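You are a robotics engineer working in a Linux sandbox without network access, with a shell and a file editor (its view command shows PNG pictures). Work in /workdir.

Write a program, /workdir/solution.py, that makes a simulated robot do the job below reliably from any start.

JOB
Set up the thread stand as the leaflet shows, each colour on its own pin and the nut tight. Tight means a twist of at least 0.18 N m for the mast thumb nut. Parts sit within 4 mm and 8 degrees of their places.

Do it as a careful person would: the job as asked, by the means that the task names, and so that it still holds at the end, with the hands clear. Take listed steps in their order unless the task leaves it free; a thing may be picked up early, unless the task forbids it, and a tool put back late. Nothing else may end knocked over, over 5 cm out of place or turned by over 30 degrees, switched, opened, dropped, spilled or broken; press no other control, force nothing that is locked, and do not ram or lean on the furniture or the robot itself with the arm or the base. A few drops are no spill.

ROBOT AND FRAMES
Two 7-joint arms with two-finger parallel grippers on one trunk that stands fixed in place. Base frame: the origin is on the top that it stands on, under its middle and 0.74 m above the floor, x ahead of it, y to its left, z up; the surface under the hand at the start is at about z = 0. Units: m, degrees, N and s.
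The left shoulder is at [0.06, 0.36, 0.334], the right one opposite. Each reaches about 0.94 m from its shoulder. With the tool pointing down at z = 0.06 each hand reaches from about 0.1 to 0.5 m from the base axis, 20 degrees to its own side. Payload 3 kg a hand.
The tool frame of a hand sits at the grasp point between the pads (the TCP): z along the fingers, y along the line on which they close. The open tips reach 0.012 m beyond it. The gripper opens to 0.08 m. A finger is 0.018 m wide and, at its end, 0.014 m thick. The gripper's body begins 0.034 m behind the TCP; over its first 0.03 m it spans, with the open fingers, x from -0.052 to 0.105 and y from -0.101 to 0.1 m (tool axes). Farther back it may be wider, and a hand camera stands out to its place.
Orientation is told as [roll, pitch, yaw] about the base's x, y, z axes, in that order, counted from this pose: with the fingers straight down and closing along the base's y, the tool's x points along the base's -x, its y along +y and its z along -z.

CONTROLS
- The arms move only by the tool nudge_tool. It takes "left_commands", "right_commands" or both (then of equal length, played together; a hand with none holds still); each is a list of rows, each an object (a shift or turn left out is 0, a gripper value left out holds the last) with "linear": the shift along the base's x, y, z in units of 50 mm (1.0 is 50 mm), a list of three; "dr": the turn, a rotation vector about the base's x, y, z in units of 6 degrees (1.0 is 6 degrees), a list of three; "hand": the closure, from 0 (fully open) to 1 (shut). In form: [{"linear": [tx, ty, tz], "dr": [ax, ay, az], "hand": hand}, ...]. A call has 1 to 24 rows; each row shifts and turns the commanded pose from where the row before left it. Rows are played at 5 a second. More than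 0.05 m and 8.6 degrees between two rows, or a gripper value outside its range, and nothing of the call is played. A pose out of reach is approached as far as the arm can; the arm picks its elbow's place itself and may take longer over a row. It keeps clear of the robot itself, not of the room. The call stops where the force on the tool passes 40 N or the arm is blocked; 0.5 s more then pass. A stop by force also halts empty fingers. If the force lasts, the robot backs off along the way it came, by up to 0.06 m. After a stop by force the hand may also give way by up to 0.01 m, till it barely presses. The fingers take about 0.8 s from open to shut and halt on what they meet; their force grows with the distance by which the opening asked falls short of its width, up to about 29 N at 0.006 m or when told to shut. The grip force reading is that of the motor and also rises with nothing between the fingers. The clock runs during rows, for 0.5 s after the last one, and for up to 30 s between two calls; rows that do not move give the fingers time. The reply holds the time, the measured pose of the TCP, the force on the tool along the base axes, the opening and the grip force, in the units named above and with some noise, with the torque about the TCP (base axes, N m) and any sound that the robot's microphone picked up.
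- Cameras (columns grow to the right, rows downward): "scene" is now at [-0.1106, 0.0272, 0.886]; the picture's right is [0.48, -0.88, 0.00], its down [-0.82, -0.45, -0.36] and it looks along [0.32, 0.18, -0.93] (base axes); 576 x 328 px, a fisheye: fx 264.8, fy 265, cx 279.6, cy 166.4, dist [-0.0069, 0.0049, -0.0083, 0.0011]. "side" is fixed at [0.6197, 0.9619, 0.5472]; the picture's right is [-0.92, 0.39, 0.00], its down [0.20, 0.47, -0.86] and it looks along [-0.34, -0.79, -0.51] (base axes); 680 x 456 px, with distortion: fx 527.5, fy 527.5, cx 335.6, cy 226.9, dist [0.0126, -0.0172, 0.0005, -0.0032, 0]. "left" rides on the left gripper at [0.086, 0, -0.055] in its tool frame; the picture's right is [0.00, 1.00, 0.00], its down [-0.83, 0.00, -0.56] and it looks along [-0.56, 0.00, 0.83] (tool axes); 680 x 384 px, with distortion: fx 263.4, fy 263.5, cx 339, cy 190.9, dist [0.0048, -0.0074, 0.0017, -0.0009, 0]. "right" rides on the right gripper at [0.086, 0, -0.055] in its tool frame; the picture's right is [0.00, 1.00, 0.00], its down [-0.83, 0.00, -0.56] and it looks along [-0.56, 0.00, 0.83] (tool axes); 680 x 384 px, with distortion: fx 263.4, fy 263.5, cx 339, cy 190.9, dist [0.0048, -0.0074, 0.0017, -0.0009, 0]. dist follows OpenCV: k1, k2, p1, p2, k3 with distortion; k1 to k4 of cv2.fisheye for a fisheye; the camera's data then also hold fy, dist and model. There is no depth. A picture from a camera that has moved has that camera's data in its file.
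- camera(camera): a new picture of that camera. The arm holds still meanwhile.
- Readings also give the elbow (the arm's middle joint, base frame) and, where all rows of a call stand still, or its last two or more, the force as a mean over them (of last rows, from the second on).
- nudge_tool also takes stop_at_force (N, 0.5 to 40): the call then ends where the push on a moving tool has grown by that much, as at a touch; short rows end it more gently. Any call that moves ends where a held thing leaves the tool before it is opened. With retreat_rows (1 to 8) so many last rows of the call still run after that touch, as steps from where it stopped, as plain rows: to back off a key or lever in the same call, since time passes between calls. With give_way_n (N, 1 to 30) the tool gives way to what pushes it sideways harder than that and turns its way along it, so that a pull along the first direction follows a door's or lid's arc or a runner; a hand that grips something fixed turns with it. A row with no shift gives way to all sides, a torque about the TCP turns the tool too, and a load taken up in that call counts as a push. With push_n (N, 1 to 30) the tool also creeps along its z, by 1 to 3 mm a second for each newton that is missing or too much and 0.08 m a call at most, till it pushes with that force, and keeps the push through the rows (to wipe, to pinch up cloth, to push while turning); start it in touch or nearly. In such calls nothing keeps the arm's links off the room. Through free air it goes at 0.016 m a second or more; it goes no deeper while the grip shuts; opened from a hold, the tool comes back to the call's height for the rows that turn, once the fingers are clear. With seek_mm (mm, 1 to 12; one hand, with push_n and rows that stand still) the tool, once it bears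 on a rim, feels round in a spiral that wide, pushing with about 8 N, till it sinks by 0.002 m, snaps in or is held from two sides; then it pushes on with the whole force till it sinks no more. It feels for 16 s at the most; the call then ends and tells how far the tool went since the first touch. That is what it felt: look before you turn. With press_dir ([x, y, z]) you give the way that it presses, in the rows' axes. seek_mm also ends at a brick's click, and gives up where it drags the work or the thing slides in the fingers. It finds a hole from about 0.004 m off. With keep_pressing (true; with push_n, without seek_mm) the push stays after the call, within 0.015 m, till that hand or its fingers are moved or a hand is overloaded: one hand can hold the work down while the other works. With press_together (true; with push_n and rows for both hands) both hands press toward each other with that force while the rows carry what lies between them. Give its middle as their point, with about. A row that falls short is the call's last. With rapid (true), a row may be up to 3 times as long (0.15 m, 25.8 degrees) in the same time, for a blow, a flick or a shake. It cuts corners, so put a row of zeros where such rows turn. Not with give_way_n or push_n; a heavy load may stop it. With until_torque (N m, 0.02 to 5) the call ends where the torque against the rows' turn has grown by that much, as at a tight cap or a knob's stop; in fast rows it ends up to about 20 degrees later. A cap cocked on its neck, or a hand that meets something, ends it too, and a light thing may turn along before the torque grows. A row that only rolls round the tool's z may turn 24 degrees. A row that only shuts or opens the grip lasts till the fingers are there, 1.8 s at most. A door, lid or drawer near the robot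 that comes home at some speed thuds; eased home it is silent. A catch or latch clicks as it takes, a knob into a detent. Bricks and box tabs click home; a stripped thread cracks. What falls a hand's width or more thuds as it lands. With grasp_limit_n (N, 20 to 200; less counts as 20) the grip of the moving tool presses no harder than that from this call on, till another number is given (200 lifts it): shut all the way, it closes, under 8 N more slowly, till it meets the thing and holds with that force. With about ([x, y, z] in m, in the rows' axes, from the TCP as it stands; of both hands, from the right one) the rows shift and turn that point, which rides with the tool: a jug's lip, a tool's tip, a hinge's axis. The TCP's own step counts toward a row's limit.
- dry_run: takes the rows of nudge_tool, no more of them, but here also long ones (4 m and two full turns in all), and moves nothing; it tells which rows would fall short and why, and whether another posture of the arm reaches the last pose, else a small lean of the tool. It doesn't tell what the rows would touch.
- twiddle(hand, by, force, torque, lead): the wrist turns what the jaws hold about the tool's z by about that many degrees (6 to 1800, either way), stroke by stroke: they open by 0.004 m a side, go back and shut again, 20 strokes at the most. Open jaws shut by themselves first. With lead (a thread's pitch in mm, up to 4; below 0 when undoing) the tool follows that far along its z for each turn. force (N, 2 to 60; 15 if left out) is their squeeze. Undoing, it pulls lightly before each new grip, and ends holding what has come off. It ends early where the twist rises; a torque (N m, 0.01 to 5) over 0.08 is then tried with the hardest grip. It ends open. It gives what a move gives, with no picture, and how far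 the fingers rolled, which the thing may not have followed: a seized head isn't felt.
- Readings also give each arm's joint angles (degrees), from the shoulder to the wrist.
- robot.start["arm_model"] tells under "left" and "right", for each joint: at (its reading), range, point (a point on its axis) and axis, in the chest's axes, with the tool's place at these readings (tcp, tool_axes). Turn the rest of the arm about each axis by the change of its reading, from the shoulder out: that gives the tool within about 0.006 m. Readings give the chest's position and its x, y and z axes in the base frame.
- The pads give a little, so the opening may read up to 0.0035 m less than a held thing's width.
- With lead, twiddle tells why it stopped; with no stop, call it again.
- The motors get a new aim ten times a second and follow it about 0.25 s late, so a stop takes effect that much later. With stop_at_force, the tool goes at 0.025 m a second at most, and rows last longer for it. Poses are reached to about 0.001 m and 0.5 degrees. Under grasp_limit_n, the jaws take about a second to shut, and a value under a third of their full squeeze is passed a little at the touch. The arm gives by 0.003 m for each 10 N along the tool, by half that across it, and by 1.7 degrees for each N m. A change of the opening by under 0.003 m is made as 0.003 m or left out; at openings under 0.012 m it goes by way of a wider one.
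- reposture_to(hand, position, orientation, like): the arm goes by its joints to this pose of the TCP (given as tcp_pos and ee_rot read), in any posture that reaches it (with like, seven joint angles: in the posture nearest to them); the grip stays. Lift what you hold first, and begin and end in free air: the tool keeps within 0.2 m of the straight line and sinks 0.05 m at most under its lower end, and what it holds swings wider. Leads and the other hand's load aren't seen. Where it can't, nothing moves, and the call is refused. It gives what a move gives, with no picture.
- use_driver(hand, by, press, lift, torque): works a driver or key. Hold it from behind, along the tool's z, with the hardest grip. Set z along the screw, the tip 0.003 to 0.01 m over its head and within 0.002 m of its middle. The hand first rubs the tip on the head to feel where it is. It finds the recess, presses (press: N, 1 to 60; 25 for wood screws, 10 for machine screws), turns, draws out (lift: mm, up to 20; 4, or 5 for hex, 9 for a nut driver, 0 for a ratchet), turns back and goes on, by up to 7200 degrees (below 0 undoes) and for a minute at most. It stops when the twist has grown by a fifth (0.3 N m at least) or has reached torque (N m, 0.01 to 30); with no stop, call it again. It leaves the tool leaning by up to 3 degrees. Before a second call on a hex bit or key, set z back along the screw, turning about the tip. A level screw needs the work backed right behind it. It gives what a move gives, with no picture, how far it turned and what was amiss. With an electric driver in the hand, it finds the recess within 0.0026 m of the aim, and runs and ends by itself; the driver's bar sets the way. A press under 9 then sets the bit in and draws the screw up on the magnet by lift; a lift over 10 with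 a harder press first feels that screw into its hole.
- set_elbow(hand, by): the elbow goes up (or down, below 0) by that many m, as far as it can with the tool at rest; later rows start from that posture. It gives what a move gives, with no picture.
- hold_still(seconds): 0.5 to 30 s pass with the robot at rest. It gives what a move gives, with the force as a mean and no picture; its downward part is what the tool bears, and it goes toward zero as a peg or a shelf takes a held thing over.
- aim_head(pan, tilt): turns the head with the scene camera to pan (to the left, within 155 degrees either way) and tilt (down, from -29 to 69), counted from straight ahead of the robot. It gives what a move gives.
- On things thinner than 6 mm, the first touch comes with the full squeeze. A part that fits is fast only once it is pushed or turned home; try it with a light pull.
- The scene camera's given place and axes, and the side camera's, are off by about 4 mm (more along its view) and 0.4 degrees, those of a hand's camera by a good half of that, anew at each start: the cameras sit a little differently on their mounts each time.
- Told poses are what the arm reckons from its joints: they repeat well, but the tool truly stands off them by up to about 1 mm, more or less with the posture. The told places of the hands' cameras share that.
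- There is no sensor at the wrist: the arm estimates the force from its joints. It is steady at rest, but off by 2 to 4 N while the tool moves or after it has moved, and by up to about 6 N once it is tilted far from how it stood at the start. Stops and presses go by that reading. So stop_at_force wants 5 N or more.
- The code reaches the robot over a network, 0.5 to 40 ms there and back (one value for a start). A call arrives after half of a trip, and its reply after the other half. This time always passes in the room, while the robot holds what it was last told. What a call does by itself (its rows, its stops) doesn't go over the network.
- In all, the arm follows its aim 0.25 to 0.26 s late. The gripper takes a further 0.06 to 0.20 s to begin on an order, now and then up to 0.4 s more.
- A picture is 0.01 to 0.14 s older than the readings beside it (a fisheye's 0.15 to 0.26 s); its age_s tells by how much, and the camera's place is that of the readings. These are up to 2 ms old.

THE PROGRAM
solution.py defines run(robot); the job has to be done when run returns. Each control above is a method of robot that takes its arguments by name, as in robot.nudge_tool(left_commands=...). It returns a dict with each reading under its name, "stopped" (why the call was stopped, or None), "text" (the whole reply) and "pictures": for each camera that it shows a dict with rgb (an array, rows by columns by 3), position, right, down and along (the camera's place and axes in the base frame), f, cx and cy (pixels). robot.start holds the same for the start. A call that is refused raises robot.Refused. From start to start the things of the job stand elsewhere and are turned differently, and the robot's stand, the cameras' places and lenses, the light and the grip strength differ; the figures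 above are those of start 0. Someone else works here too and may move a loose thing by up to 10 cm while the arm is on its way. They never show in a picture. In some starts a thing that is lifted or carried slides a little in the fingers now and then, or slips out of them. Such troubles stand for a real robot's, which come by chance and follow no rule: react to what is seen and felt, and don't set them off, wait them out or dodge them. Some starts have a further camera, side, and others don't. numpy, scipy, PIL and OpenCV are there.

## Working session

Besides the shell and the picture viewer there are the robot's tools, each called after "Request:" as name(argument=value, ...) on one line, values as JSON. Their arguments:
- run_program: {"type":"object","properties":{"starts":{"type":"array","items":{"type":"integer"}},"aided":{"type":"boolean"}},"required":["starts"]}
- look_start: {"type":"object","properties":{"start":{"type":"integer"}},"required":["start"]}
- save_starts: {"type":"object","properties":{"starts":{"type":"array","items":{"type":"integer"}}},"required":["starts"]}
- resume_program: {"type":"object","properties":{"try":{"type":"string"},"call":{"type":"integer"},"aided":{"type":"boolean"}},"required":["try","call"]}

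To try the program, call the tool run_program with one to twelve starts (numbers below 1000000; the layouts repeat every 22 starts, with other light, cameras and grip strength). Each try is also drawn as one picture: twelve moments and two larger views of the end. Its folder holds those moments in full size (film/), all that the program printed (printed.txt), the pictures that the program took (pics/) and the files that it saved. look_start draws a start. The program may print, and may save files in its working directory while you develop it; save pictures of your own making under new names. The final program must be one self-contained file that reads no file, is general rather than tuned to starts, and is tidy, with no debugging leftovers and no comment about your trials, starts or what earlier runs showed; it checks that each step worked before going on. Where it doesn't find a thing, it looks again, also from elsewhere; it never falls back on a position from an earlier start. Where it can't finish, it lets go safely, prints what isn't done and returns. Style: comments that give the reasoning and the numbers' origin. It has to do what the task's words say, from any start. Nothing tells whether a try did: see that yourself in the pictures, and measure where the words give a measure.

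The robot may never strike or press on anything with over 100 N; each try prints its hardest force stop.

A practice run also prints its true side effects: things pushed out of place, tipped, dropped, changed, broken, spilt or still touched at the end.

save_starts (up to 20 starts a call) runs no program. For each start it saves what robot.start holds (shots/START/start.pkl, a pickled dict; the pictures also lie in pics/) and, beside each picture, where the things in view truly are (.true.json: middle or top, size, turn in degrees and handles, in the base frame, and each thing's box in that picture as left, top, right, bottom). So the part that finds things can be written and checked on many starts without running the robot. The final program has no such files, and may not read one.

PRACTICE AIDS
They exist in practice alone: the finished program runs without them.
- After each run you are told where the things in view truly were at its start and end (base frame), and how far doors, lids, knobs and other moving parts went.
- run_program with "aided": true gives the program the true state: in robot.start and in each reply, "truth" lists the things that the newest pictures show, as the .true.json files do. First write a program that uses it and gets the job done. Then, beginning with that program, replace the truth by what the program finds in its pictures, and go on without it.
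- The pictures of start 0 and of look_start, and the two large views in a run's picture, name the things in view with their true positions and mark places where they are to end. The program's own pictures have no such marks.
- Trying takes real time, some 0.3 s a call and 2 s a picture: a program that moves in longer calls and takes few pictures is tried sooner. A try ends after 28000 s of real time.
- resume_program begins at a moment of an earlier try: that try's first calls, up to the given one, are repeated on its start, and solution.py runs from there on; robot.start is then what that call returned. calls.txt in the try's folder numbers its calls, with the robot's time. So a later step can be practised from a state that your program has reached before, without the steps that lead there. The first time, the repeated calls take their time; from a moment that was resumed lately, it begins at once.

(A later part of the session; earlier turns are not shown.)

```bash
cd /workdir/dev; cat src/9b_job.py
```

```text
# ------------------------------------------------------------------- the job

HOVER = 0.012  # a part is aimed from this far over its pin
# Where to try, in units of a seat's play along the tool's x and y. The camera judges x worst.
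MISSES = np.array([(0, 0), (1, 0), (-1, 0), (0, 1), (0, -1), (2, 0), (-2, 0)])
DODGES = 0.7 * np.array([(1, 0), (-1, 0), (0, 1), (0, -1), (1, 1), (-1, -1), (1, -1), (-1, 1)])
SHORT = 7 * MM  # a part may stop so far short on its pin: the fingertips reach 4 mm below a guide arm
STARTED = 5 * MM  # the nut is on its thread once it is so far down the stud
LET_FALL = 6 * MM  # the most that a part is let fall onto the table
BRUSH = 4 * MM  # the step by which the room asked for is lessened, where there is no other way
HAND_SPAN = 0.17  # a part further off than this is in no hand's way
GOOD_ENOUGH = 3.3  # the cost of a plan that needs no bettering
TWIST, LEAST_TWIST = 0.3, 0.22  # N m: asked for, and accepted; the job wants 0.18

Plan = namedtuple('Plan', 'cost way hand part width takes seat goals tips')


class Unfinished(Exception):
    """The job can't go on."""


class Job(Watch):
    def __init__(self, robot):
        super().__init__(robot)
        self.tried = Counter()  # a way that has failed gives way to others
        self.origin = None  # where the load was taken from
        self.tight = False

    # ---- choosing what to do

    def effort(self, hand, part, options, cloud, level=0.0):
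        """The cost of this hand's best stance for one of the options; infinite if it has none."""
        idle = other_hand(hand)
        planner = Planner(self.world, hand, self.parked.get(idle, self.posture(idle)), part)
        stances = planner.stances(options, cloud, level, enough=1)
        return stances[0][0] if stances else np.inf

    def can_take(self, part, holds):
        takes = [take for _, _, width, tools in holds for take in pick_options(self.world, part, tools, width)]
        return any(self.effort(hand, part, takes, hand_points(0.08)[::5]) < np.inf for hand in HANDS)

    def best_plan(self, part, holds, seat, goals, tips=(0,), to_beat=np.inf):
        """The cheapest way to take the part in one of the holds and put it at one of the goal poses."""
        best, (drop, level) = None, (seat.drop, goals[0][2, 3] + seat.entry) if seat else (LET_FALL, 0)
        for cost, hold, width, tools in holds:
            if cost + 1 > to_beat:
                break
            takes = pick_options(self.world, part, tools, width)
            puts = takes and place_options(self.world, part, goals, hold, width, drop, tips)
            cloud = np.r_[hand_points(width)[::5], carry(inverse(hold), part.shape.bulk)]
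            for hand in HANDS if puts else ():
                way = part.shape, *np.round(part.middle[:2] / 0.04), hand, round(cost, 2), hold[0, 2] > 0, width
                if self.tried[way] > 1 + self.world.brush / BRUSH:  # other means come before a third try
                    continue
                across = ramp(part.middle[1] * (1 if hand == 'right' else -1), 0.05, 0.35)  # into the other arm's half
                total = cost + 1.5 * self.tried[way] + 0.3 * (hand != self.hand) + 3 * across
                if total < to_beat:
                    total += self.effort(hand, part, takes, cloud)
                if total < to_beat:
                    total += self.effort(hand, part, puts, cloud, level)
                if total < to_beat:
                    best, to_beat = Plan(total, way, hand, part, width, takes, seat, goals, tips), total
        return best

    def poses_on(self, seat):
        return [self.place_of(seat) @ spin for spin in spins(SPINS.get(seat.shape, 36))]

    def direct_plan(self, part, seat, to_beat=np.inf):
        holds = grips(part)
        if seat.shape is NUT:  # it is turned about the tool's own axis
            holds = [grip for grip in holds if grip[1][2, 2] < -0.999]
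        return self.best_plan(part, holds, seat, self.poses_on(seat), to_beat=to_beat)

    def pairs(self, seats):
        """Which loose parts may go to which of these seats."""
        parts = self.loose(seats[0].shape)
        if seats[0].shape is not CONE:
            return [(part, seats[0]) for part in parts]
        which, where = linear_sum_assignment([[thread_misfit(part, seat.name) for seat in seats] for part in parts])
        return [(parts[index], seats[other]) for index, other in zip(which, where)]

    def choose(self, seats):
        """The easiest part first: that clears the way for the others. If there is no other way, the
        hand may brush the bin or the dish, which are light and give way by those few mm; and at the
        bottom of a move, it is left to the controller how near the robot's own parts it may come."""
        pairs, best = self.pairs(seats), None
        for self.world.brush in np.arange(4) * BRUSH:
            for part, seat in pairs:
                best = self.direct_plan(part, seat, best.cost if best else np.inf) or best
                if best and best.cost < GOOD_ENOUGH:
                    break
            for detour, (part, seat) in product((self.staging_plan, self.clearing_plan), pairs):
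                best = best or detour(part, seat)
            if best:
                return best
        # The least sure one may lie otherwise than it seemed to: it is sought anew.
        self.world.forget(min((part for part, _ in pairs), key=lambda part: part.score))
        self.tried[seats[0].shape] += 1
        raise (Mishap if self.tried[seats[0].shape] < 4 else Unfinished)(f'no way is found to take a {seats[0].shape.name}')

    def free_spots(self, part):
        """Places on the mast's board or on the bare table beside it, the roomiest first."""
        base, board = self.known(BASE)[0], self.world.floors[1:]
        spots = np.array([(x, y, 0.0) for x in np.arange(0.2, 0.53, 0.02)
                          for y in np.arange(self.world.rest.pose[1, 3] - 0.08, base.pose[1, 3] + 0.05, 0.02)])
        off_board = plane_distances(spots, board)[:, 0, [0, 1, 3, 4]].max(axis=1)
        spots[:, 2] = np.where(off_board < 0, BOARD_TOP, 0)
        spots = spots[abs(off_board) > part.shape.radius + 0.01]
        room = plane_distances(spots + UP * 4 * MM, self.world.obstacles(part)).max(axis=2).min(axis=1)
        off_shoulder = cdist(spots[:, :2], [arm.shoulder[:2] for arm in self.world.arms.values()]).min(axis=1)
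        cramped = ramp(off_shoulder, 0.34, 0.31)  # there the elbow can't fold enough for a hand that points down
        order = np.argsort(-np.minimum(room, 0.1) + 0.1 * np.hypot(spots[:, 0] - 0.38, spots[:, 1]) + 0.05 * cramped)
        chosen = []
        for spot in spots[order][room[order] > part.shape.radius + 0.015]:
            if all(np.linalg.norm(spot - other) > 0.05 for other in chosen):
                chosen.append(spot)
        return chosen[:6]

    def righting_plan(self, part, spot):
        """Stand the part up at the spot; or, from its head, lay it on its side there."""
        if tilt(part.pose) > 150 * DEG and part.shape in FALLEN:
            sides = [shifted(side, spot) for side in resting_poses(part.shape, FALLEN[part.shape][:1])]
            return self.best_plan(part, grips(part), None, [side @ spin for side in sides[::2] for spin in spins(2)])
        return self.best_plan(part, grips(part), None, standing_poses(spot), TIPS.get(part.shape, (0,)))

    def staging_plan(self, part, seat):
        """A part that no one grip brings to its seat is first put down where one does. If it
        can't be stood up at once, it is laid in the open, facing a way from which it can."""
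        def cost_from(frame, planner, aim):
            real, part.pose = part.pose, frame
            onward, part.pose = planner(part, aim), real
            return onward.cost if onward else np.inf

        holds = [grip for grip in any_grips(part) if pick_options(self.world, part, grip[3], grip[2])]
        if not self.can_take(part, grips(part) + holds):
            return None
        spots = []
        for spot in self.free_spots(part):
            if cost_from(pose(spot), self.direct_plan, seat) < np.inf:
                spots.append(spot)
                plan = self.righting_plan(part, spot)
                if plan:
                    return plan
        for spot in spots if holds else ():
            goals = np.array(lying_poses(part, spot))
            costs = np.array([cost_from(goal, self.righting_plan, spot) for goal in goals])
            plan = costs.min() < np.inf and self.best_plan(part, holds, None, goals[costs < costs.min() + 2])
            if plan:
                return plan
        return None

    def clearing_plan(self, part, seat):
        """If it is loose neighbours that keep the hand from the part, the nearest is moved away."""
        others = [other for shape in (NUT, SPACER, HOLDER, PAD, CONE) for other in self.loose(shape)
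                  if other is not part and distance(other.pose, part.pose) < HAND_SPAN]
        everything, self.world.parts = self.world.parts, [known for known in self.world.parts if known not in others]
        would_help = others and (self.direct_plan(part, seat) or self.staging_plan(part, seat))
        self.world.parts = everything
        for other in sorted(others, key=lambda other: distance(other.pose, part.pose)) if would_help else ():
            for spot in self.free_spots(other):
                plan = np.linalg.norm(spot - part.middle) > HAND_SPAN + 0.02 and self.righting_plan(other, spot)
                if plan:
                    return plan
        return None

    # ---- taking and putting

    def take(self, plan):
        """Look from the station and again from just over the part, so that a part that is being
        moved shows as two pictures that disagree; then grip it and lift it."""
        part, planned = plan.part, plan.part.pose
        top = carry(planned, part.shape.bulk)[:, 2].max()
        self.use(plan.hand)
        self.width = plan.width
        self.release()
        hold = inverse(planned) @ self.approach(plan.takes, level=top)
        views, above = [], self.tool
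        for last in (False, True):
            if not views or not inside(carry(self.tool, LENS[None]), self.world.cloths)[0]:
                views.append(self.look())
                self.watch(views[-1])
            others = self.in_view(part)
            if distance(part.pose, planned) < 6 * MM:
                settle(part, views, others, self.world)
            moved = distance(part.pose, planned) > 6 * MM or angle_between(part.pose[:3, 2], planned[:3, 2]) > 6 * DEG
            newest, shown = support(part, views[-1:], others, slack=2)
            if part.score < (FOUND if moved else GONE) or (shown > 0.3 and newest < GONE / 2):
                self.world.forget(part)
                raise Mishap(f'a {part.shape.name} is not where it was')
            tool = part.pose @ hold  # a part that tilts a little more than it seemed to may take the hand too low
            tool = shifted(tool, UP * max(0, 1.5 * MM - room_left(carry(tool[None], self.cloud), self.world.floors)[0]))
            room = room_left(carry(leg(self.tool, tool, 0.015), self.cloud), self.world.obstacles(part)).min()
            if moved or room < 0:
                raise Mishap(f'things have changed round a {part.shape.name}')
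            goal = tool if last else between(tool, above, ramp(top + 0.024, tool[2, 3], above[2, 3]))
            if not self.feel_to(goal) and distance(self.tool, goal) > 3 * MM:
                raise Mishap(f'the hand met something on its way down to a {part.shape.name}')
        self.set_gap(0)
        if abs(self.gap - plan.width) > 0.25 * plan.width + 3 * MM:
            self.release()
            raise Mishap(f'the jaws did not get hold of a {part.shape.name}')
        self.grasp = self.hold = centred(part.shape, inverse(part.pose) @ self.tool)
        self.load, self.origin = part, part.pose
        if not self.feel_to(shifted(self.tool, above[:3, 3] - tool[:3, 3]), force=20):
            self.feel_to(tool)
            self.release()
            raise Mishap(f'the {part.shape.name} does not come free')

    def put_down(self, goals, tips):
        part = self.load
        tool = self.approach(place_options(self.world, part, goals, self.hold, self.width, LET_FALL, tips))
        view = self.look()
        view.screens = np.r_[view.screens, part.solids()]
        self.watch(view)
        if room_left(carry(leg(self.tool, tool, 0.015), self.cloud), self.world.obstacles(part)).min() < 0:
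            raise Mishap('the spot is no longer free')
        self.feel_to(shifted(tool, UP * 0.015))
        self.feel_to(shifted(tool, -UP * 2 * MM), 2 * MM)
        self.release()
        if tilt(part.pose) < 30 * DEG:  # it falls square onto its foot
            part.pose = levelled(part.pose)
        part.pose = shifted(part.pose, UP * (lowest(Part(part.shape, goals[0])) + SAG - lowest(part)))
        self.feel_to(shifted(self.tool, UP * 0.03))

    def aimed(self, seat, end, height, miss=(0, 0)):
        """The tool pose that holds the load at a height over its seat; end tells how it is turned."""
        tool = self.carrier(seat).pose @ at_height(end, seat.local[2, 3] + height) @ self.hold
        across = tool[:3, 1] * [1, 1, 0]
        return shifted(tool, seat.play * (miss[0] * np.cross(UP, across) + miss[1] * across))

    def look_from_aside(self, seat):
        """The load hides its pin, so the first picture is taken from a step aside. The mast's top
        is too small to tell its distance by one picture: it is seen from either side."""
        here, solids, views = self.tool, self.world.obstacles(self.load), []
        for steps in [(0.04, 0.02), (-0.04, -0.02)] if seat.carrier is MAST else [(0.03, -0.03, 0.015, -0.015)]:
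            asides = [shifted(here, here[:3, 1] * [1, 1, 0] * step) for step in (*steps, 0)]
            room = room_left(carry(np.array(asides), self.cloud), solids)
            self.feel_to(asides[np.minimum(room, 0.01).argmax()])
            views.append(self.look_at_load())
        self.watch(views[-1])
        self.track(seat, views)
        self.feel_to(here)
        return views

    def aim(self, seat, end, asides):
        """Hover over the pin till a picture shows load and pin in line."""
        for _ in range(4):
            hover = self.aimed(seat, end, seat.entry + HOVER)
            if np.linalg.norm((hover - self.tool)[:2, 3]) > 0.015:
                raise Mishap(f'the seat of the {seat.name} has moved')
            if not self.feel_to(at_height(hover, max(hover[2, 3], self.tool[2, 3]))) or not self.feel_to(hover):
                raise Mishap(f'the {seat.name} met something over its seat')
            self.track(seat, [*asides, self.look_at_load()])
            if distance(self.aimed(seat, end, seat.entry + HOVER), self.tool) < 2 * MM:
                return
        raise Mishap(f'the {seat.name} does not come to rest over its seat')

    def height_over(self, seat):
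        return (inverse(self.place_of(seat)) @ self.load.pose)[2, 3]

    def lower(self, seat, height, step, **options):
        """Go along the seat's axis till the load is at this height over it."""
        shift = self.place_of(seat)[:3, 2] * (height - self.height_over(seat))
        self.move(leg(self.tool, shifted(self.tool, shift), step), **options)

    def thread(self, seat, end, miss):
        """Lower the load onto its pin, as far as the hand can follow. False if it has met the rim instead."""
        self.feel_to(self.aimed(seat, end, seat.entry + 3 * MM, miss))
        self.lower(seat, seat.entry - 5 * MM, 2 * MM, stop_at_force=TOUCH)
        if seat.shape is NUT:
            return self.start_thread(seat)
        least = end[2, 3] - seat.local[2, 3]
        for options in [{'stop_at_force': TOUCH}] + [{'stop_at_force': 12, 'give_way_n': 3}] * 3:  # if it binds, the pin guides the hand
            before = self.height_over(seat)
            if least + SHORT < before < seat.entry - 2 * MM:
                self.lower(seat, least - MM, GENTLE, **options)
            if 'give_way_n' in options and self.height_over(seat) > before - 2 * MM:
                break
        enough = max(least, seat.drop) + SHORT
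        for dodge in DODGES if seat.carrier is MAST else ():  # it may have passed the stud and stand on the tenon
            if enough < self.height_over(seat) < seat.entry - 5 * MM:
                self.feel_to(self.aimed(seat, end, self.height_over(seat) + 2 * MM, miss + dodge))
                self.lower(seat, least - MM, GENTLE, stop_at_force=TOUCH)
        return self.height_over(seat) < enough

    def start_thread(self, seat):
        """A light push while it turns centres the nut on the stud's tip and starts the thread."""
        spare = self.world.arms[self.hand].limits[1, 6] - self.posture(self.hand)[6] - 15 * DEG
        rows = int(np.clip(spare / (12 * DEG), 1, 20))
        self.nudge([{'dr': [0, 0, -2]}] * rows, push_n=5)
        if self.height_over(seat) < seat.entry - STARTED:
            return True
        self.lower(seat, seat.entry + HOVER, 0.01, stop_at_force=TOUCH)
        self.nudge([{'dr': [0, 0, 2]}] * rows)
        return False

    def bring(self, seat):
        """Take the load to its seat and lower it on."""
        part = self.load
        options = place_options(self.world, part, self.poses_on(seat), self.hold, self.width, seat.drop)
        wound_back = (lambda posture: posture[6]) if seat.shape is NUT else None
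        tool = self.approach(options, level=self.place_of(seat)[2, 3] + seat.entry, extra_cost=wound_back)
        end = inverse(self.carrier(seat).pose) @ tool @ inverse(self.hold)
        asides = self.look_from_aside(seat)
        for miss in MISSES:
            self.aim(seat, end, asides)
            if self.thread(seat, end, miss):
                return
            print(f'The {seat.name} has met the rim of its seat.')
        self.feel_to(shifted(self.tool, UP * HOVER))
        raise Mishap(f'the {seat.name} does not go on')

    def put_on(self, seat):
        part = self.load
        try:
            self.bring(seat)
        except Mishap as mishap:
            if self.load or np.linalg.norm((part.pose - self.place_of(seat))[:2, 3]) > 0.008 or seat.shape is NUT:
                raise
            print(f'It may have fallen into place: {mishap}.')
            self.world.parts.append(self.world.lost.pop(part.shape))
        self.release()
        seat.part = part
        if seat.shape is NUT:
            self.tighten(seat)
        self.check(seat)

    def tighten(self, seat):
        """Run the nut down stroke by stroke, with the tool on the stud's axis, up to the twist."""
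        place = self.place_of(seat)
        height = (inverse(place) @ seat.part.pose)[2, 3] + GRIPS[NUT][0][0] * MM
        self.feel_to(pose(place[:3, 3] + height * place[:3, 2], self.tool[:3, :3]))
        for _ in range(8):  # a call makes about 2.5 turns, and the stud has 6 left
            stopped = self.call('twiddle', hand=self.hand, by=1800, lead=1.0, torque=TWIST) or ''
            slipping = re.search(r'at about ([0-9.]+) N m', stopped)
            self.tight = 'rose to the torque' in stopped or bool(slipping) and float(slipping[1]) >= LEAST_TWIST
            if self.tight or 'nothing' in stopped:
                break
        self.set_gap(0.05)

    def check(self, seat):
        """Draw the hand off and see that the part is home; if not, it counts as loose again."""
        part, place = seat.part, self.place_of(seat)
        part.pose = place
        top = place[2, 3] + max(seat.entry, part.shape.height)
        self.feel_to(at_height(self.tool, max(self.tool[2, 3], top + 0.024)), force=12)
        views = [self.look()]
        self.track(seat, views)
        if not self.sits(seat, views):
            views += self.views_round(place[:3, 3], 0.22)
            self.track(seat, views)
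            if not self.sits(seat, views):
                seat.part = None
                if seat.shape is NUT and (self.tight or distance(part.pose, place) < seat.entry - STARTED):
                    raise Unfinished('the nut has stuck on its thread')  # a pull at it would draw the mast out
                if part.score < FOUND:
                    self.world.forget(part)
                raise Mishap(f'the {seat.name} is not home')

    # ---- the whole

    def set_aside(self):
        """Put the load down on a free spot, standing if the grip allows it or else as it hangs; or back."""
        part = self.load
        spots = self.free_spots(part)
        for goals, tips in ([(standing_poses(spot), TIPS.get(part.shape, (0,))) for spot in spots]
                            + [(lying_poses(part, spot), (0,)) for spot in spots] + [([self.origin], (0,))]):
            try:
                self.put_down(goals, tips)
            except Mishap as mishap:
                print(f'Elsewhere: {mishap}.')
            if not self.load:
                return
        raise Unfinished(f'there is nowhere to put the {part.shape.name}')

    def deliver(self, plan):
        for tries_left in (2, 1, 0):
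            try:
                return self.put_on(plan.seat) if plan.seat else self.put_down(plan.goals, plan.tips)
            except Mishap as mishap:
                if not self.load or not tries_left:
                    raise
                print(f'Once more: {mishap}.')
        return None

    def do_step(self, seats):
        for _ in range(10 + 4 * len(seats)):
            wanting = [seat for seat in seats if seat.part is None]
            if not wanting:
                return
            try:
                self.world.margins[:] = MARGINS
                if self.astray:
                    self.hunt_stand()
                shape = wanting[0].shape
                self.hunt(shape, len(wanting) if shape is CONE else 1)  # the colours are told apart by comparing them
                plan = self.choose(wanting)
                self.tried[plan.way] += 1
                self.take(plan)
                self.deliver(plan)
            except Mishap as mishap:
                print(f'Once more: {mishap}.')
                if self.load:
                    self.set_aside()
        if any(seat.part is None for seat in seats):
            raise Unfinished('the tries are used up')

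    def do(self):
        self.survey()
        for seats in self.steps:
            self.do_step(seats)

    def finish(self):
        """Let go of any load, get both hands clear, and say what isn't done."""
        for action in (self.set_aside, self.park):
            try:
                if self.load or action == self.park:
                    action()
            except (Unfinished, Mishap) as reason:
                print(f'At the end: {reason}.')
        left = [seat.name for seat in self.seats if seat.part is None] + ['tightening the nut'] * (not self.tight)
        print(f'Not done: {", ".join(left)}.' if left else 'The thread stand is set up, and its nut is tight.')


def run(robot):
    job = Job(robot)
    try:
        job.do()
    except (Unfinished, Mishap) as reason:
        print(f'Stopping: {reason}.')
    job.finish()
```

```bash
cd /workdir/dev; cat src/4_search.py; cat src/7_grips.py
```

```text
# -------------------------------------------------------------------- search

TILE = 0.09  # the table is searched in squares; a part looks much the same within one
TABLE = (0.02, 0.62, -0.72, 0.78)  # x and y ranges in which the arms can get at a part
BOARD_TOP, SLAT_TOP = 8 * MM, 15 * MM  # most parts are laid out on two boards, the guide arms on slats
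SAG = MM  # the arms reckon everything about this much too high
# How far a fit may shift and turn a part.
RESTING = [0.02, 0.02, 0.005, 8 * DEG, 8 * DEG, 10 * DEG]
STANDING = [0.02, 0.02, 0.5 * MM, 0.1 * DEG, 0.1 * DEG, 10 * DEG]
LEVEL = [0.02, 0.02, MM, 0.3 * DEG, 0.3 * DEG, 10 * DEG]
SQUARE = [0.02, 0.02, 0.5 * MM, 0.1 * DEG, 0.1 * DEG, 0.1 * DEG]
FOUND, SURE = 0.52, 0.65  # a part's support is 0.6 to 0.95; clutter reaches 0.3, rarely 0.5
# The tilts, in degrees, of a part that has fallen over (tipped by its taper; the nut may also rest on
# the rims of collar and knob), and of one that leans on something.
FALLEN = {HOLDER: (97, 180), CONE: (95, 180), MAST: (90,), SPACER: (90,), NUT: (90, 55, 180)}
LEANING = {PAD: (15, 30, 45), HOLDER: (25, 55, 75, 115), CONE: (20, 60, 80, 110), SPACER: (30, 60),
           MAST: (20, 50, 65, 80, 100, 115), ARM: (8, 18, 30, 45, 60), NUT: (30, 120, 150)}


def resting_poses(shape, tilts):
    """The part at these tilts and facing every way, on z = 0 and with its colour over the origin."""
    step = {BASE: 4, ARM: 3, MAST: 3, CONE: 10}.get(shape, 15)  # degrees, for a miss of 3 mm at its ends
    ways = []
    for angle in tilts:
        span = 360 if angle % 180 or shape is BASE else 180 if shape is ARM else 1
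        ways += [about_z(yaw * DEG) @ about_y(angle * DEG) for yaw in range(0, span, step)]
    middle = shape.spots.mean(axis=0) if shape is BASE else UP * shape.height / 2
    return [pose([*-(axes @ middle)[:2], -(shape.bulk @ axes[2]).min()], axes) for axes in ways]


def candidates(shape, ways, view, area, world):
    """The best places of each tile by the coarse search in one view, as (score, pose)."""
    found, eye = [], view.pose[:3, 3]
    layers = view.search_layers()
    for x in np.arange(area[0] + TILE / 2, area[1] + TILE / 2, TILE):
        for y in np.arange(area[2] + TILE / 2, area[3] + TILE / 2, TILE):
            low = {BASE: 0, ARM: 12 * MM}.get(shape, 5 * MM)  # near enough to the table, the boards and the plate
            for level in [low] + [level for level in world.levels([x, y], TILE / 2) if level > 0.02]:
                corners = np.r_[Shape.corners(TILE / 2, TILE / 2, level, (x, y)), [[x, y, level]]]
                pixels = view.pixels(carry(inverse(view.pose), corners))
                if (not view.inside(pixels).any() or np.hypot(x - eye[0], y - eye[1]) > 1.4 * (eye[2] - level)
                        or inside(corners, world.fixtures).all()):
                    continue
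                if shape.colour in ('red', 'blue'):  # rare colours: most tiles can be passed over
                    near, far = np.clip([pixels.min(axis=0) - 30, pixels.max(axis=0) + 30], 0, 9999).astype(int)
                    if layers[BINS + COLOURS.index(shape.colour), near[1]:far[1], near[0]:far[0]].max(initial=0) < 0.5:
                        continue
                best = []
                for way in ways:
                    part = Part(shape, shifted(way, [x, y, level]))
                    shifts, scores = slide(view, part, TILE / 2, 3 * MM)
                    for _ in range(2):
                        peak = scores.argmax()
                        best.append((scores[peak], part.pose, shifts[peak]))
                        scores[abs(shifts - shifts[peak]).max(axis=1) < 0.022] = 0
                best.sort(key=lambda entry: -entry[0])
                found += [(score, shifted(frame, shift)) for score, frame, shift in best[:4]]
    return sorted(found, key=lambda entry: -entry[0])


def overlap(part, solids):
    """Whether a good share of the part would lie inside these solids."""
    core = 0.7 * part.shape.bulk + 0.3 * UP * part.shape.height / 2
    return part.shape is not BASE and inside(carry(part.pose, core), solids).mean() > 0.15


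def lowest(part):
    return carry(part.pose, part.shape.bulk)[:, 2].min()


def levelled(frame):
    axis = frame[:3, 2] * np.sign(frame[2, 2])
    return pose(frame[:3, 3], turn(np.cross(axis, UP) / np.sinc(angle_between(axis, UP) / np.pi)) @ frame[:3, :3])


def best_fit(part, views, others, trials, reaches=(4, 3, 2, 2), slack=1.0, enough=2.0):
    """Fit from each (start pose, spread, bonus) and keep the best; returns its support."""
    best = None
    for start, spread, bonus in trials:
        part.pose = start
        fit(part, views, others, spread, reaches)
        score, shown = support(part, views, others, slack)
        if best is None or score + bonus > best[0]:
            best = score + bonus, part.pose, score, shown
        if score > enough:
            break
    _, part.pose, part.score, shown = best
    return part.score, shown


def on_level(part, level, eye):
    """The part's pose, moved along the line of sight till it rests on that level."""
    sight = part.middle - eye
    return shifted(part.pose, sight / sight[2] * (level - lowest(part)))


def settle(part, views, others, world):
    """Fit a part that rests somewhere. A picture tells little about its distance, and a flat part's
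    rims are easily mixed up into a false tilt; so it is preferred as standing level on a floor."""
    trials, eye = [(part.pose, RESTING, 0)], views[0].pose[:3, 3]
    levels = [level for level in world.levels(part.middle) if abs(level - lowest(part)) < 0.012]
    if part.shape is BASE:
        trials = [(part.pose, LEVEL, 0)]
    elif part.shape is MAST and part.pose[0, 0] + part.pose[2, 2] > 1.95:  # its rest holds it square to the table
        trials = [(pose([part.pose[0, 3] + ahead, part.pose[1, 3], BOARD_TOP + SAG]), SQUARE, 0) for ahead in (0, 3 * MM, -3 * MM)]
    elif abs(part.pose[2, 2]) > np.cos(25 * DEG):
        favour = max(0.08, 2.4 * MM / part.shape.radius)  # the smaller it is, the less its tilt shows
        ends = [levelled(part.pose)]
        if part.shape is NUT:  # from straight above, it looks much the same on its head
            ends.append(ends[0] @ pose(UP * NUT.height, about_y(np.pi)))
        trials += [(on_level(Part(part.shape, end), level, eye), STANDING,
                    favour + 0.08 * min(0, end[2, 2]) - abs(level - lowest(part)) / 0.2) for end in ends for level in levels]
    else:
        trials += [(on_level(part, level, eye), RESTING, 0) for level in levels if abs(level - lowest(part)) > 3 * MM]
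    return best_fit(part, views, others, trials, (6, 4, 3, 2), slack=1.5 if part.shape is BASE else 1)


def search(shape, count, views, others, world, area=TABLE, tilts=(0,)):
    """Up to count parts of a shape that are not among the others, best first."""
    ways, found, tried = resting_poses(shape, tilts), [], {view.camera: [] for view in views}
    taken = np.r_[world.fixtures, solids_of(others)]
    least = FOUND if world.rest else 0.8 * FOUND  # base and mast are sought before the cameras are well calibrated
    for view in views:
        budget = 2 * count + 2 + 2 * len(tilts)
        own = [view] + [other for other in views if other.camera is view.camera and other is not view]  # the arms differ by 2 mm
        for score, frame in candidates(shape, ways, view, area, world):
            part = Part(shape, frame)
            if budget == 0 or score < 0.08:
                break
            if (overlap(part, np.r_[taken, solids_of([known for known in found if known.score > SURE])])
                    or any(distance(frame, old) < 5 * MM and abs(frame - old).max() < 0.05 for old in tried[view.camera])):
                continue
            budget -= 1
            tried[view.camera].append(frame)
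            fit(part, [view], others, LEVEL, reaches=(6, 4, 3) if shape is BASE else (3,))
            score, shown = settle(part, own, others, world)
            rests = any(-7 * MM < lowest(part) - level < 0.02 for level in world.levels(part.middle, 0.05))
            if (score > least and shown > min(1.15, 0.5 * len(own)) and rests and not overlap(part, taken)
                    and angle_between(part.pose[:3, 2], frame[:3, 2]) < 25 * DEG):
                found.append(part)
        found = distinct(found)
        if sum(part.score > SURE for part in found) >= count:
            break
    return found[:count]


def distinct(parts):
    """The parts, best first, without those that stand where a better one does."""
    kept = []
    for part in sorted(parts, key=lambda part: -part.score):
        if not any(np.linalg.norm(part.middle - known.middle) < 0.018 or overlap(part, known.solids()) for known in kept):
            kept.append(part)
    return kept
# ----------------------------------------------------------- grips and seats

# Where the fingers take a part: (height of the TCP on its axis, width there, cost), in mm.
# Deep grips come first, since they leave room for a part to slide.
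GRIPS = {PAD: [(14, 58, 0)], HOLDER: [(37, 36, 0), (46, 34, 1.5), (52, 33, 3)],
         CONE: [(92, 49, 0), (117, 29, 1), (70, 54, 1.5)], MAST: [(191, 10, 0), (150, 14, 1)],
         ARM: [(8, 20, 0), (12, 20, 1)], SPACER: [(14.5, 24, 0)], NUT: [(15.5, 25, 0)]}
LYING_GRIPS = {HOLDER: [(28, 38, 0)], MAST: [(160, 14, 0), (135, 14, 1)], SPACER: [(9, 24, 0)], NUT: [(11.5, 25, 0)]}
SPINS = {MAST: 4, ARM: 2}  # a square part is taken across its flats; a round one from any side
LEANS = (0, 10, -10, 20, -20, 26, -26, 32, -32, 45, -45, 60, -60, 75, -75, 90, -90, 110, -110, 135, -135)
TIPS = {shape: (0, 10, -10, 20, -20) for shape in (HOLDER, SPACER, NUT)}  # these topple only beyond 38 degrees


class Seat:
    """Where a part belongs, in the frame of what carries it (mm).

    entry is the height over the seat at which the part meets its pin or hole, and drop
    how far it may slide by itself if the hand can't follow. play is the miss that still enters.
    """

    def __init__(self, name, shape, carrier, place, entry, drop, play, degrees=0):
        self.name, self.shape, self.carrier, self.part = name, shape, carrier, None
        self.local = pose(np.array(place) * MM, about_z(degrees * DEG))
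        self.entry, self.drop, self.play = np.array([entry, drop, play]) * MM


def leaflet():
    """The seats in the leaflet's steps. Seen from the FRONT label, the cones are black and white
    in front and green and khaki behind; the lower arm serves black and khaki."""
    pins = {'black': (-1, 1), 'white': (-1, -1), 'green': (1, 1), 'khaki': (1, -1)}
    pins = {colour: np.array(side) * PIN_PITCH for colour, side in pins.items()}
    on_pad = PLATE_TOP + 10
    return [
        [Seat(f'pad for {colour}', PAD, BASE, [*pin, PLATE_TOP], PIN_TOP - PLATE_TOP, 48, 2.5)
         for colour, pin in pins.items()],
        [Seat(f'holder for {colour}', HOLDER, BASE, [*pin, on_pad], PIN_TOP - on_pad, 12, 1.8)
         for colour, pin in pins.items()],
        [Seat('mast', MAST, BASE, [0, 0, PLATE_TOP], 46 - PLATE_TOP, 0, 2.5, degrees=45)],
        [Seat(f'{colour} cone', CONE, BASE, [*pin, on_pad], PIN_TOP - on_pad, 0, 5) for colour, pin in pins.items()],
        [Seat('lower guide arm', ARM, MAST, [0, 0, 176], 44, 12, 2.5, degrees=90)],
        [Seat('spacer', SPACER, MAST, [0, 0, 182], 38, 6, 2.5)],
        [Seat('upper guide arm', ARM, MAST, [0, 0, 200], 20, 0, 2.5)],
        [Seat('nut', NUT, MAST, [0, 0, 206], 14, 0, 1.4)]]


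def spins(count):
    return [pose(axes=about_z(2 * np.pi * index / count)) for index in range(count)]


def grips(part):
    """For each grip: its cost, the tool's pose in the part's frame, the part's width there,
    and the tool poses that take the part so."""
    upright = tilt(part.pose) < 40 * DEG
    table = GRIPS[part.shape] if upright else LYING_GRIPS.get(part.shape, GRIPS[part.shape])
    blind = part.shape is ARM  # a camera that leans down to a guide arm sees nothing beyond it
    holds = [(cost + abs(abs(lean) - (0 if upright else 45)) / 15 + 1.5 * (blind and lean < 0),
              pose(UP * height * MM, about_y(lean * DEG) @ TOOL_DOWN), width * MM)
             for height, width, cost in table for lean in LEANS if abs(lean) <= 60 or not upright]
    if part.shape is PAD and upright:  # a grip 4 mm short of the middle spares some reach; much more would squeeze the pad out
        holds += [(cost + 3, shifted(hold, [-np.sign(hold[0, 2]) * 4 * MM, 0, 0]), width)
                  for cost, hold, width in holds if 0.4 < abs(hold[0, 2]) < 0.8]
    return [(cost, hold, width, [part.pose @ spin @ hold for spin in spins(SPINS.get(part.shape, 36))])
            for cost, hold, width in sorted(holds, key=lambda grip: grip[0])]


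def any_grips(part):
    """The same for a small part that is only to be moved: by its sides or by its ends, however it
    lies. The fingertips have to reach below its middle."""
    holds, along = [], np.arctan2(*part.pose[1::-1, 0 if part.shape is ARM else 2])
    for lean in LEANS[:11]:
        for yaw in (quarter + askew for quarter in range(0, 360, 90) for askew in (0, 12, -12)):
            for back in np.array([0, 5, 9]) * MM:
                axes = about_z(along + yaw * DEG) @ about_y(lean * DEG) @ TOOL_DOWN
                tool = pose(part.middle - back * axes[:, 2], axes)
                hold = inverse(part.pose) @ tool
                width = np.ptp(part.shape.bulk @ hold[:3, 1])
                if width < 0.062:
                    holds.append((abs(lean) / 15 + back / (5 * MM) + bool(yaw % 90), hold, width, [tool]))
    return sorted(holds, key=lambda grip: grip[0])


def centred(shape, hold):
    """The hold after the jaws have shut: they draw the part to their middle."""
    if abs(hold[2, 1]) > 0.5:  # held by its ends
        return shifted(hold, UP * (shape.height / 2 - hold[2, 3]))
    return shifted(hold, -hold[:3, 1] * (hold[:2, 1] @ hold[:2, 3]))


def standing_poses(spot):
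    return [pose(spot) @ spin for spin in spins(12)]


def lying_poses(part, spot):
    """The part at the spot as it lies now, facing any way."""
    lying = shifted(part.pose, -np.r_[part.middle[:2], lowest(part)])
    return [frame @ lying for frame in standing_poses(spot)]


def opening(width):
    return min(0.08, width + 0.011)


def usable(tool):
    """The fingers point downward, and close about level."""
    return tool[2, 2] < -np.cos(65 * DEG) and abs(tool[2, 1]) < np.sin(22 * DEG)


def hand_options(world, tools, gap, solids, rise_by=0.0, floor=0.0, most_lift=6 * MM, aslant=False):
    """Those tool poses that leave the hand room, down to them from straight above or, if that is
    allowed, along the fingers. A pose is raised as far as the table asks, and by up to rise_by
    for other things."""
    cloud, options = hand_points(gap), []
    for tool in filter(usable, tools):
        points = carry(tool, cloud)
        lift = max(0, 2 * MM - min(room_left(points[None], world.floors)[0], points[:, 2].min() - floor))
        if lift > most_lift + rise_by:
            continue
        cost, rise = np.inf, 0
        for extra in np.arange(lift, max(lift, rise_by) + MM / 2, 2 * MM):
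            if extra / (30 * MM) > cost:
                break
            room = room_left((points + UP * extra)[None], solids)[0]
            if room > SNUG:
                cost, rise = min((cost, rise), (3 * ramp(room, 7 * MM, SNUG) + extra / (30 * MM), extra))
        cost += 2.5 * inside(points[::8], world.cloths).any()
        shares = (0, 0.4, 1) if aslant and tool[2, 2] > -np.cos(8 * DEG) else (0,)
        for share in shares if cost < np.inf else ():
            slant = UP + share * (tool[:3, 2] / tool[2, 2] - UP)
            room = room_left(points + UP * rise + np.array([0.015, 0.04, 0.08])[:, None, None] * slant, solids).min()
            if room > SNUG:
                options.append(Option(cost + share + 2 * ramp(room, 12 * MM, SNUG) + lift / (3 * MM),
                                      shifted(tool, UP * rise), slant))
    return options


def pick_options(world, part, tools, width):
    on_slats = part.shape is ARM and lowest(part) > SLAT_TOP - 3 * MM
    lying_mast = part.shape is MAST and tilt(part.pose) > 40 * DEG  # the fingertips' corners will do for it
    return hand_options(world, tools, opening(width), world.obstacles(), floor=max(0, lowest(part) - 7 * MM * on_slats),
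                        most_lift=(12 if lying_mast else 6) * MM, aslant=part.shape is not MAST or lying_mast)


def place_options(world, part, goals, hold, width, drop, tips=(0,)):
    """Tool poses that put the part, held so, at one of the goal poses; or tipped by one of some
    angles, from which it falls square by itself."""
    options, solids = [], world.obstacles(part)
    for tip in tips:
        tipped = pose(axes=turn(hold[:3, 1] * tip * DEG))
        tipped = shifted(tipped, -UP * carry(tipped, part.shape.bulk)[:, 2].min() * (tip != 0))
        found = hand_options(world, [goal @ tipped @ hold for goal in goals], opening(width), solids, rise_by=drop)
        options += [option._replace(cost=option.cost + abs(tip) / 8) for option in found]
    return options
```

```bash
cd /workdir/dev; cat src/8_rig.py; cat ed.py; cat dbg.py; cat key.sh
```

```text
# --------------------------------------------------------------------- moves

TOUCH = 7  # N; the force reading is off by up to 4 N in motion
GENTLE = 3 * MM  # a row's length on the way down: the blow at a touch grows with the speed
BERTHS = [(0.46, 0.64), (0.44, 0.56), (0.38, 0.5), (0.44, 0.45)]  # for the idle hand: as far out as there is room
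LENS, GAZE = np.array([0.086, 0, -0.055]), unit(np.array([-0.56, 0, 0.83]))  # of a hand camera


class Mishap(Exception):
    """A step didn't go as planned; it may be tried again."""


def viewpoint(target, away, yaw=0, pitch=0):
    """The tool pose whose camera looks at the target; at a pitch of 34 degrees it looks straight down."""
    axes = about_z(yaw * DEG) @ about_y(pitch * DEG) @ TOOL_DOWN
    return pose(np.array(target) - axes @ (LENS + away * GAZE), axes)


def rows_along(poses):
    shifts = np.diff(poses[:, :3, 3], axis=0) / 0.05
    turns = turn_of(poses[1:, :3, :3] @ poses[:-1, :3, :3].swapaxes(1, 2)) / (6 * DEG)
    return [{'linear': shift, 'dr': swing} for shift, swing in zip(shifts.tolist(), turns.tolist())]


class Rig:
    """The robot. One hand works at a time, while the other is parked."""

    def __init__(self, robot):
        self.robot, self.readings = robot, robot.start
        self.world = World(robot.start)
        self.cameras = {hand: Camera() for hand in HANDS}
        self.hand, self.parked = None, {}
        self.load, self.width = None, None  # the part in the hand, and its width between the fingers
        self.grasp, self.hold = None, None  # the tool's pose in its frame: when it was taken, and now

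    @property
    def tool(self):
        axes = Rotation.from_euler('xyz', self.readings[f'{self.hand}_ee_rot'], degrees=True).as_matrix()
        return pose(self.readings[f'{self.hand}_tcp_pos'], axes @ TOOL_DOWN)

    @property
    def gap(self):
        return self.readings[f'{self.hand}_finger_gap']

    @property
    def cloud(self):
        """The points of the hand and its load, in the tool's frame."""
        points = hand_points(self.gap)
        return np.r_[points, carry(inverse(self.hold), self.load.shape.bulk)] if self.load else points

    def posture(self, hand):
        return np.radians(self.readings[f'{hand}_joint angles']) * self.world.arms[hand].signs

    def planner(self):
        return Planner(self.world, self.hand, self.posture(other_hand(self.hand)), self.load)

    def shun(self, postures):
        self.world.shun(self.hand, postures, self.posture(other_hand(self.hand)))

    def call(self, control, **arguments):
        """Use a control of the robot; returns why it was stopped, or None."""
        try:
            self.readings = getattr(self.robot, control)(**arguments)
        except self.robot.Refused as refusal:
            if 'like' in arguments:
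                self.shun(strides(self.posture(self.hand), np.radians(arguments['like']) * self.world.arms[self.hand].signs, 0.2))
            raise Mishap(f'{control} was refused: {refusal}') from refusal
        if self.load:
            self.load.pose = self.tool @ inverse(self.hold)
        return self.readings['stopped']

    def nudge(self, rows, **options):
        return self.act('nudge_tool', **{f'{self.hand}_commands': rows}, **options)

    def act(self, control, **arguments):
        """The same, and see that the load is still there."""
        stopped = self.call(control, **arguments)
        if self.load and stopped:
            self.call('hold_still', seconds=1.2)  # jaws that have lost their load need this long to shut
        # They may have shut on a pin or on the mast's tenon instead; or on a cone's neck, which still holds it.
        if self.load and self.gap < min(0.65 * self.width, 0.02):
            part = self.load
            self.release()
            self.world.forget(part)
            raise Mishap(f'the {part.shape.name} has slipped out of the fingers')
        return stopped

    def move(self, poses, **options):
        """Go through the poses and let the arm settle. The rows are counted from the measured
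        pose, which takes out what friction has left of the last move."""
        for first in range(0, len(poses), 20):
            path = np.r_[[self.tool], leg(self.tool, poses[first], 0.045), poses[first + 1:first + 20]]
            stopped = self.nudge(rows_along(path)[:22] + [{}] * 2, **options)
            if stopped:
                return stopped
            if distance(self.tool, path[-1]) > 8 * MM:
                self.shun(self.posture(self.hand)[None])
                raise Mishap(f'the {self.hand} arm fell short')
        return None

    def go_straight(self, goal):
        stopped = distance(self.tool, goal) > 3 * MM and self.move(leg(self.tool, goal))
        if stopped:
            raise Mishap(f'the {self.hand} arm was stopped: {stopped}')

    def feel_to(self, goal, step=STEP, force=TOUCH):
        """Go straight and slowly, up to a touch. True if it got there."""
        if goal[2, 3] < self.tool[2, 3] - 5 * MM:
            step = min(step, GENTLE)
        return not self.move(leg(self.tool, goal, step), stop_at_force=force)

    def set_gap(self, gap):
        if abs(gap - self.gap) > 2 * MM:
            self.nudge([{'hand': float(np.clip(1 - gap / 0.08, 0, 1))}, {}, {}])

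    def release(self):
        self.load = None
        self.set_gap(opening(self.width))

    def go_by_joints(self, posture):
        arm = self.world.arms[self.hand]
        tool = arm.tools(posture[None])[0]
        angles = Rotation.from_matrix(tool[:3, :3] @ TOOL_DOWN).as_euler('xyz', degrees=True)
        return self.act('reposture_to', hand=self.hand, position=tool[:3, 3].tolist(),
                        orientation=angles.tolist(), like=np.degrees(posture * arm.signs).tolist())

    def cross(self, postures):
        """Go through the postures; if the arm is stopped, it draws back to the last one."""
        for posture in postures:
            before, stopped = self.posture(self.hand), self.go_by_joints(posture)
            if stopped:
                self.go_by_joints(before)
                raise Mishap(f'the {self.hand} arm was stopped: {stopped}')

    def within_reach(self, goal):
        rows = rows_along(np.r_[[self.tool], leg(self.tool, goal)])
        return 'fall short' not in self.robot.dry_run(**{f'{self.hand}_commands': rows})['text']

    def approach(self, options, level=0.0, extra_cost=None):
        """Go to the station of the best of these options, and return its pose."""
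        for _ in range(3):  # where the controller has kept the arm from a way, another is planned
            margins = self.world.margins.copy()
            try:
                return self.try_approach(options, level, extra_cost)
            except Mishap:
                if (margins == self.world.margins).all():
                    raise
        raise Mishap(f'the {self.hand} arm is kept from going there')

    def try_approach(self, options, level, extra_cost):
        planner, cloud = self.planner(), self.cloud
        extra_cost = extra_cost or (lambda posture: 0.1 * abs(posture - self.posture(self.hand)).sum())
        stances = sorted(planner.stances(options, cloud, level), key=lambda way: way[0] + extra_cost(way[2]))
        for _, index, posture in stances[:6]:
            goal, top = options[index].tool, station(options[index], cloud, level)
            here, high = planner.way_out(self.posture(self.hand), self.tool, cloud)
            route = planner.route(here, planner.way_out(posture, top, cloud)[0], cloud)
            if route is not None:
                self.go_straight(high)
                self.cross(route)
                self.go_straight(top)
                if distance(top, goal) < MM or self.within_reach(goal):
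                    return goal
        raise Mishap(f'the {self.hand} arm finds no way there')

    def go_to_any(self, tools):
        """Go to the first of these poses in free air that can be reached."""
        solids = np.r_[self.world.obstacles(self.load), LOOSE[None]]
        free = np.flatnonzero(room_left(carry(np.array(tools), self.cloud), solids) > ROOMY)
        self.approach([Option(0.4 * rank, tools[index], UP) for rank, index in enumerate(free)])

    def park(self):
        side = 1 if self.hand == 'left' else -1
        self.go_to_any([pose([x, side * y, z], TOOL_DOWN) for x, y in BERTHS for z in (0.28, 0.32)])
        self.parked[self.hand] = self.posture(self.hand)

    def use(self, hand):
        if hand != self.hand:
            self.hand = other_hand(hand)
            self.park()
            self.hand = hand

    def look(self):
        picture = self.robot.camera(camera=self.hand)['pictures'][self.hand]
        return View(picture, self.cameras[self.hand], self.tool, self.gap)


def sub(p,a,b,n=1):
    p='/workdir/dev/src/'+p.removesuffix('.py')+'.py';s=open(p).read(); assert a in s,(p,a); open(p,'w').write(s.replace(a,b,n))
def cut(p,a,b,new):
    p='/workdir/dev/src/'+p.removesuffix('.py')+'.py';s=open(p).read(); i=s.index(a);j=s.index(b,i+1) if b else len(s); open(p,'w').write(s[:i]+new+s[j:])


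# ======== DEBUG ========
import pickle, time, builtins, traceback
np.set_printoptions(precision=1, suppress=True, linewidth=200)
_J = []
def _t(): return f"[{_J[0].readings['time_s']:6.1f} {time.process_time():4.0f} c{_N[0]} p{_N[1]}]"
_N = [0, 0]
def print(*a): builtins.print(_t(), *a, flush=True)
def _log(*a):
    with open('log.txt', 'a') as f: builtins.print(_t(), *a, file=f)
_p = print
def print(*a): _p(*a); _log('>>>', *a)
def _d(p): return f"{p.shape.name} {p.pose[:3,3]*1e3} tilt {tilt(p.pose)/DEG:.1f} yaw {heading(p.pose)/DEG:.1f} s{p.score:.2f}"
def _rooms(s, qs): return ((s.world.self_room(s.hand, qs, s.posture(other_hand(s.hand))).min(axis=1)+s.world.margins-MARGINS)*1e3).round()
def _keep(s, q, what):
    with open('postures.pkl', 'ab') as f: pickle.dump((s.hand, q, s.posture(other_hand(s.hand)), s.gap, what), f)
_call = Rig.call
def call(s, control, **k):
    t = s.readings['time_s']; q = s.posture(s.hand); _N[0] += 1
    try: r = _call(s, control, **k)
    except Mishap as e:
        like = np.radians(k['like']) * s.world.arms[s.hand].signs if 'like' in k else q
        _log('REFUSED', control, s.hand, str(e)[25:], np.array(k.get('position', [0]))*1e3, 'q', np.degrees(like).round(), 'rooms', _rooms(s, strides(q, like, .2))); _keep(s, like, 'refused'); raise
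    x = ''
    if control == 'reposture_to':
        like = np.radians(k['like']) * s.world.arms[s.hand].signs
        x = f"dq {np.degrees(like-q).round()} err {np.degrees(abs(like-s.posture(s.hand)).max()):.1f} rooms {_rooms(s, strides(q, like, .2))}"
    else: x = ' '.join(f'{a}={b}' for a, b in k.items() if 'commands' not in a)
    R = s.readings; _keep(s, s.posture(s.hand), 'ok')
    if 'short' in R['text'] or 'reach' in R['text']: _log('SHORT', 'q', np.degrees(s.posture(s.hand)).round(), _rooms(s, s.posture(s.hand)[None]), [l for l in R['text'].split('\n') if 'short' in l or 'reach' in l]); _keep(s, s.posture(s.hand), 'short')
    _log(f"  {control[:5]} {s.hand[0]} {R['time_s']-t:.1f}s {s.tool[:3,3]*1e3} {np.array(R[s.hand+'_ee_rot'])} F{np.array(R[s.hand+'_ft_force'])} gap {s.gap*1e3:.1f} {x}", (r or '')[:200 if control == 'twiddle' else 70], *re.findall(r'heard.*', R['text']))
    return r
Rig.call = call
_look = Rig.look
def look(s):
    rep = s.robot.camera(camera=s.hand); _N[1] += 1; _N[0] += 1
    pic = rep['pictures'][s.hand]
    v = View(pic, s.cameras[s.hand], s.tool, s.gap); v.n = _N[1]
    with open('looks.pkl', 'ab') as f:
        pickle.dump(dict(n=_N[1], hand=s.hand, tool=s.tool, gap=s.gap, offset=v.camera.offset, gains=v.camera.gains, pic={a: b for a, b in pic.items() if a != 'rgb'},
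                     parts=[(p.shape.name, p.pose, p is s.load) for p in s.world.parts], hold=s.hold, truth=rep.get('truth')), f)
    _log('  look', _N[1]); s._truth = rep.get('truth')
    return v
Rig.look = look
def _err(s, p):
    ts = [t for t in (s._truth or []) if p.shape.name.split()[-1] == t['name'].split()[-1]]
    if not ts: return ''
    m = p.middle if p.shape is not BASE else p.pose[:3, 3] + UP * .045
    t = min(ts, key=lambda t: np.linalg.norm(m - t['centre']))
    return f"ERR {(m - t['centre'])*1e3} tt {t['tilt']} ty {t['yaw']}"
def _wrap(cls, name, after):
    old = getattr(cls, name)
    def new(s, *a, **k):
        r = old(s, *a, **k); after(s, r, *a); return r
    setattr(cls, name, new)
_wrap(Watch, 'survey', lambda s, r: [_log('SURVEY', _d(p), np.median(p.tints, axis=0)*100 if p.tints else '') for p in s.world.parts] and print('survey', len(s.world.parts), 'parts'))
_wrap(Watch, 'calibrate', lambda s, r, *a: _log('CAL', *[(c.offset[:3]*1e3, c.offset[3:]/DEG*10) for c in s.cameras.values()], _d(s.known(BASE)[0]), _err(s, s.known(BASE)[0])))
_wrap(Watch, 'track', lambda s, r, seat, v: _log('TRACK', [x.n for x in v], _d(s.known(BASE)[0]), _err(s, s.known(BASE)[0]), '|', _d(s.known(MAST)[0]) + _err(s, s.known(MAST)[0]) if seat.carrier is MAST else ''))
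_wrap(Watch, 'look_at_load', lambda s, r: _log('LOAD', r.n, f'{s.load.score:.2f}', 'hold', s.hold[:3,3]*1e3, turn_of(s.hold[:3,:3].T @ s._h0[:3,:3])/DEG, 'moved', (inverse(s.hold)[:3,3]-inverse(s._h0)[:3,3])*1e3, _err(s, s.load)))
_wrap(Watch, 'sits', lambda s, r, seat, v: _log('SITS', r, [x.n for x in v], _d(seat.part), 'off', (inverse(s.place_of(seat)) @ _F[0])[:3,3]*1e3, _err(s, seat.part)))
_wrap(Job, 'choose', lambda s, r, seats: _log('PLAN', r.hand, _d(r.part), '->', r.seat.name if r.seat else 'STAGE', f'cost {r.cost:.1f}'))
_wrap(Job, 'thread', lambda s, r, seat, *a: _log('THREAD', r, f'height {s.height_over(seat)*1e3:.1f} entry {seat.entry*1e3:.0f}'))
def _took(s, r, plan): s._h0 = s.hold; _log('TOOK', _d(s.load), f'gap {s.gap*1e3:.1f} lean {180-tilt(s.hold)/DEG:.0f}')
_wrap(Job, 'take', _took)
_watch = Watch.watch
def watch(s, v):
    b = [(p, p.pose) for p in s.world.parts]; _watch(s, v)
    for p, T in b:
        if distance(p.pose, T) > 1e-4 and p is not s.load: _log('MOVED', _d(p), f'by {distance(p.pose, T)*1e3:.0f}')
Watch.watch = watch
_F = [None]; _bf = best_fit
def best_fit(part, *a, **k):
    r = _bf(part, *a, **k); _F[0] = part.pose; return r
_init = Rig.__init__
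def init(s, robot): _init(s, robot); _J[:] = [s]
Rig.__init__ = init
_run = run
def run(robot):
    try: _run(robot)
    except Exception: print(traceback.format_exc())
    print('END')
_wrap(Watch, 'find_mast', lambda s, r, v: _log('MAST', [(_d(m), _err(s, m)) for m in s.known(MAST)]))
#!/bin/bash
# key.sh RUN [from to] : key lines of a log;  ALL=1 for every line
f=$(ls -d /workdir/runs/$1* | head -1)/log.txt
awk -v a=${2:-0} -v b=${3:-99999} '{t=$0; sub(/^\[ */,"",t); t=t+0; if(t>=a&&t<=b) print}' $f | { if [ -n "$ALL" ]; then cat; else grep -v "\]   \|TRACK\|LOAD\|THREAD True\|SITS True\|SURVEY\|CAL"; fi; } | sed 's/  */ /g' | cut -c1-${W:-190}
```

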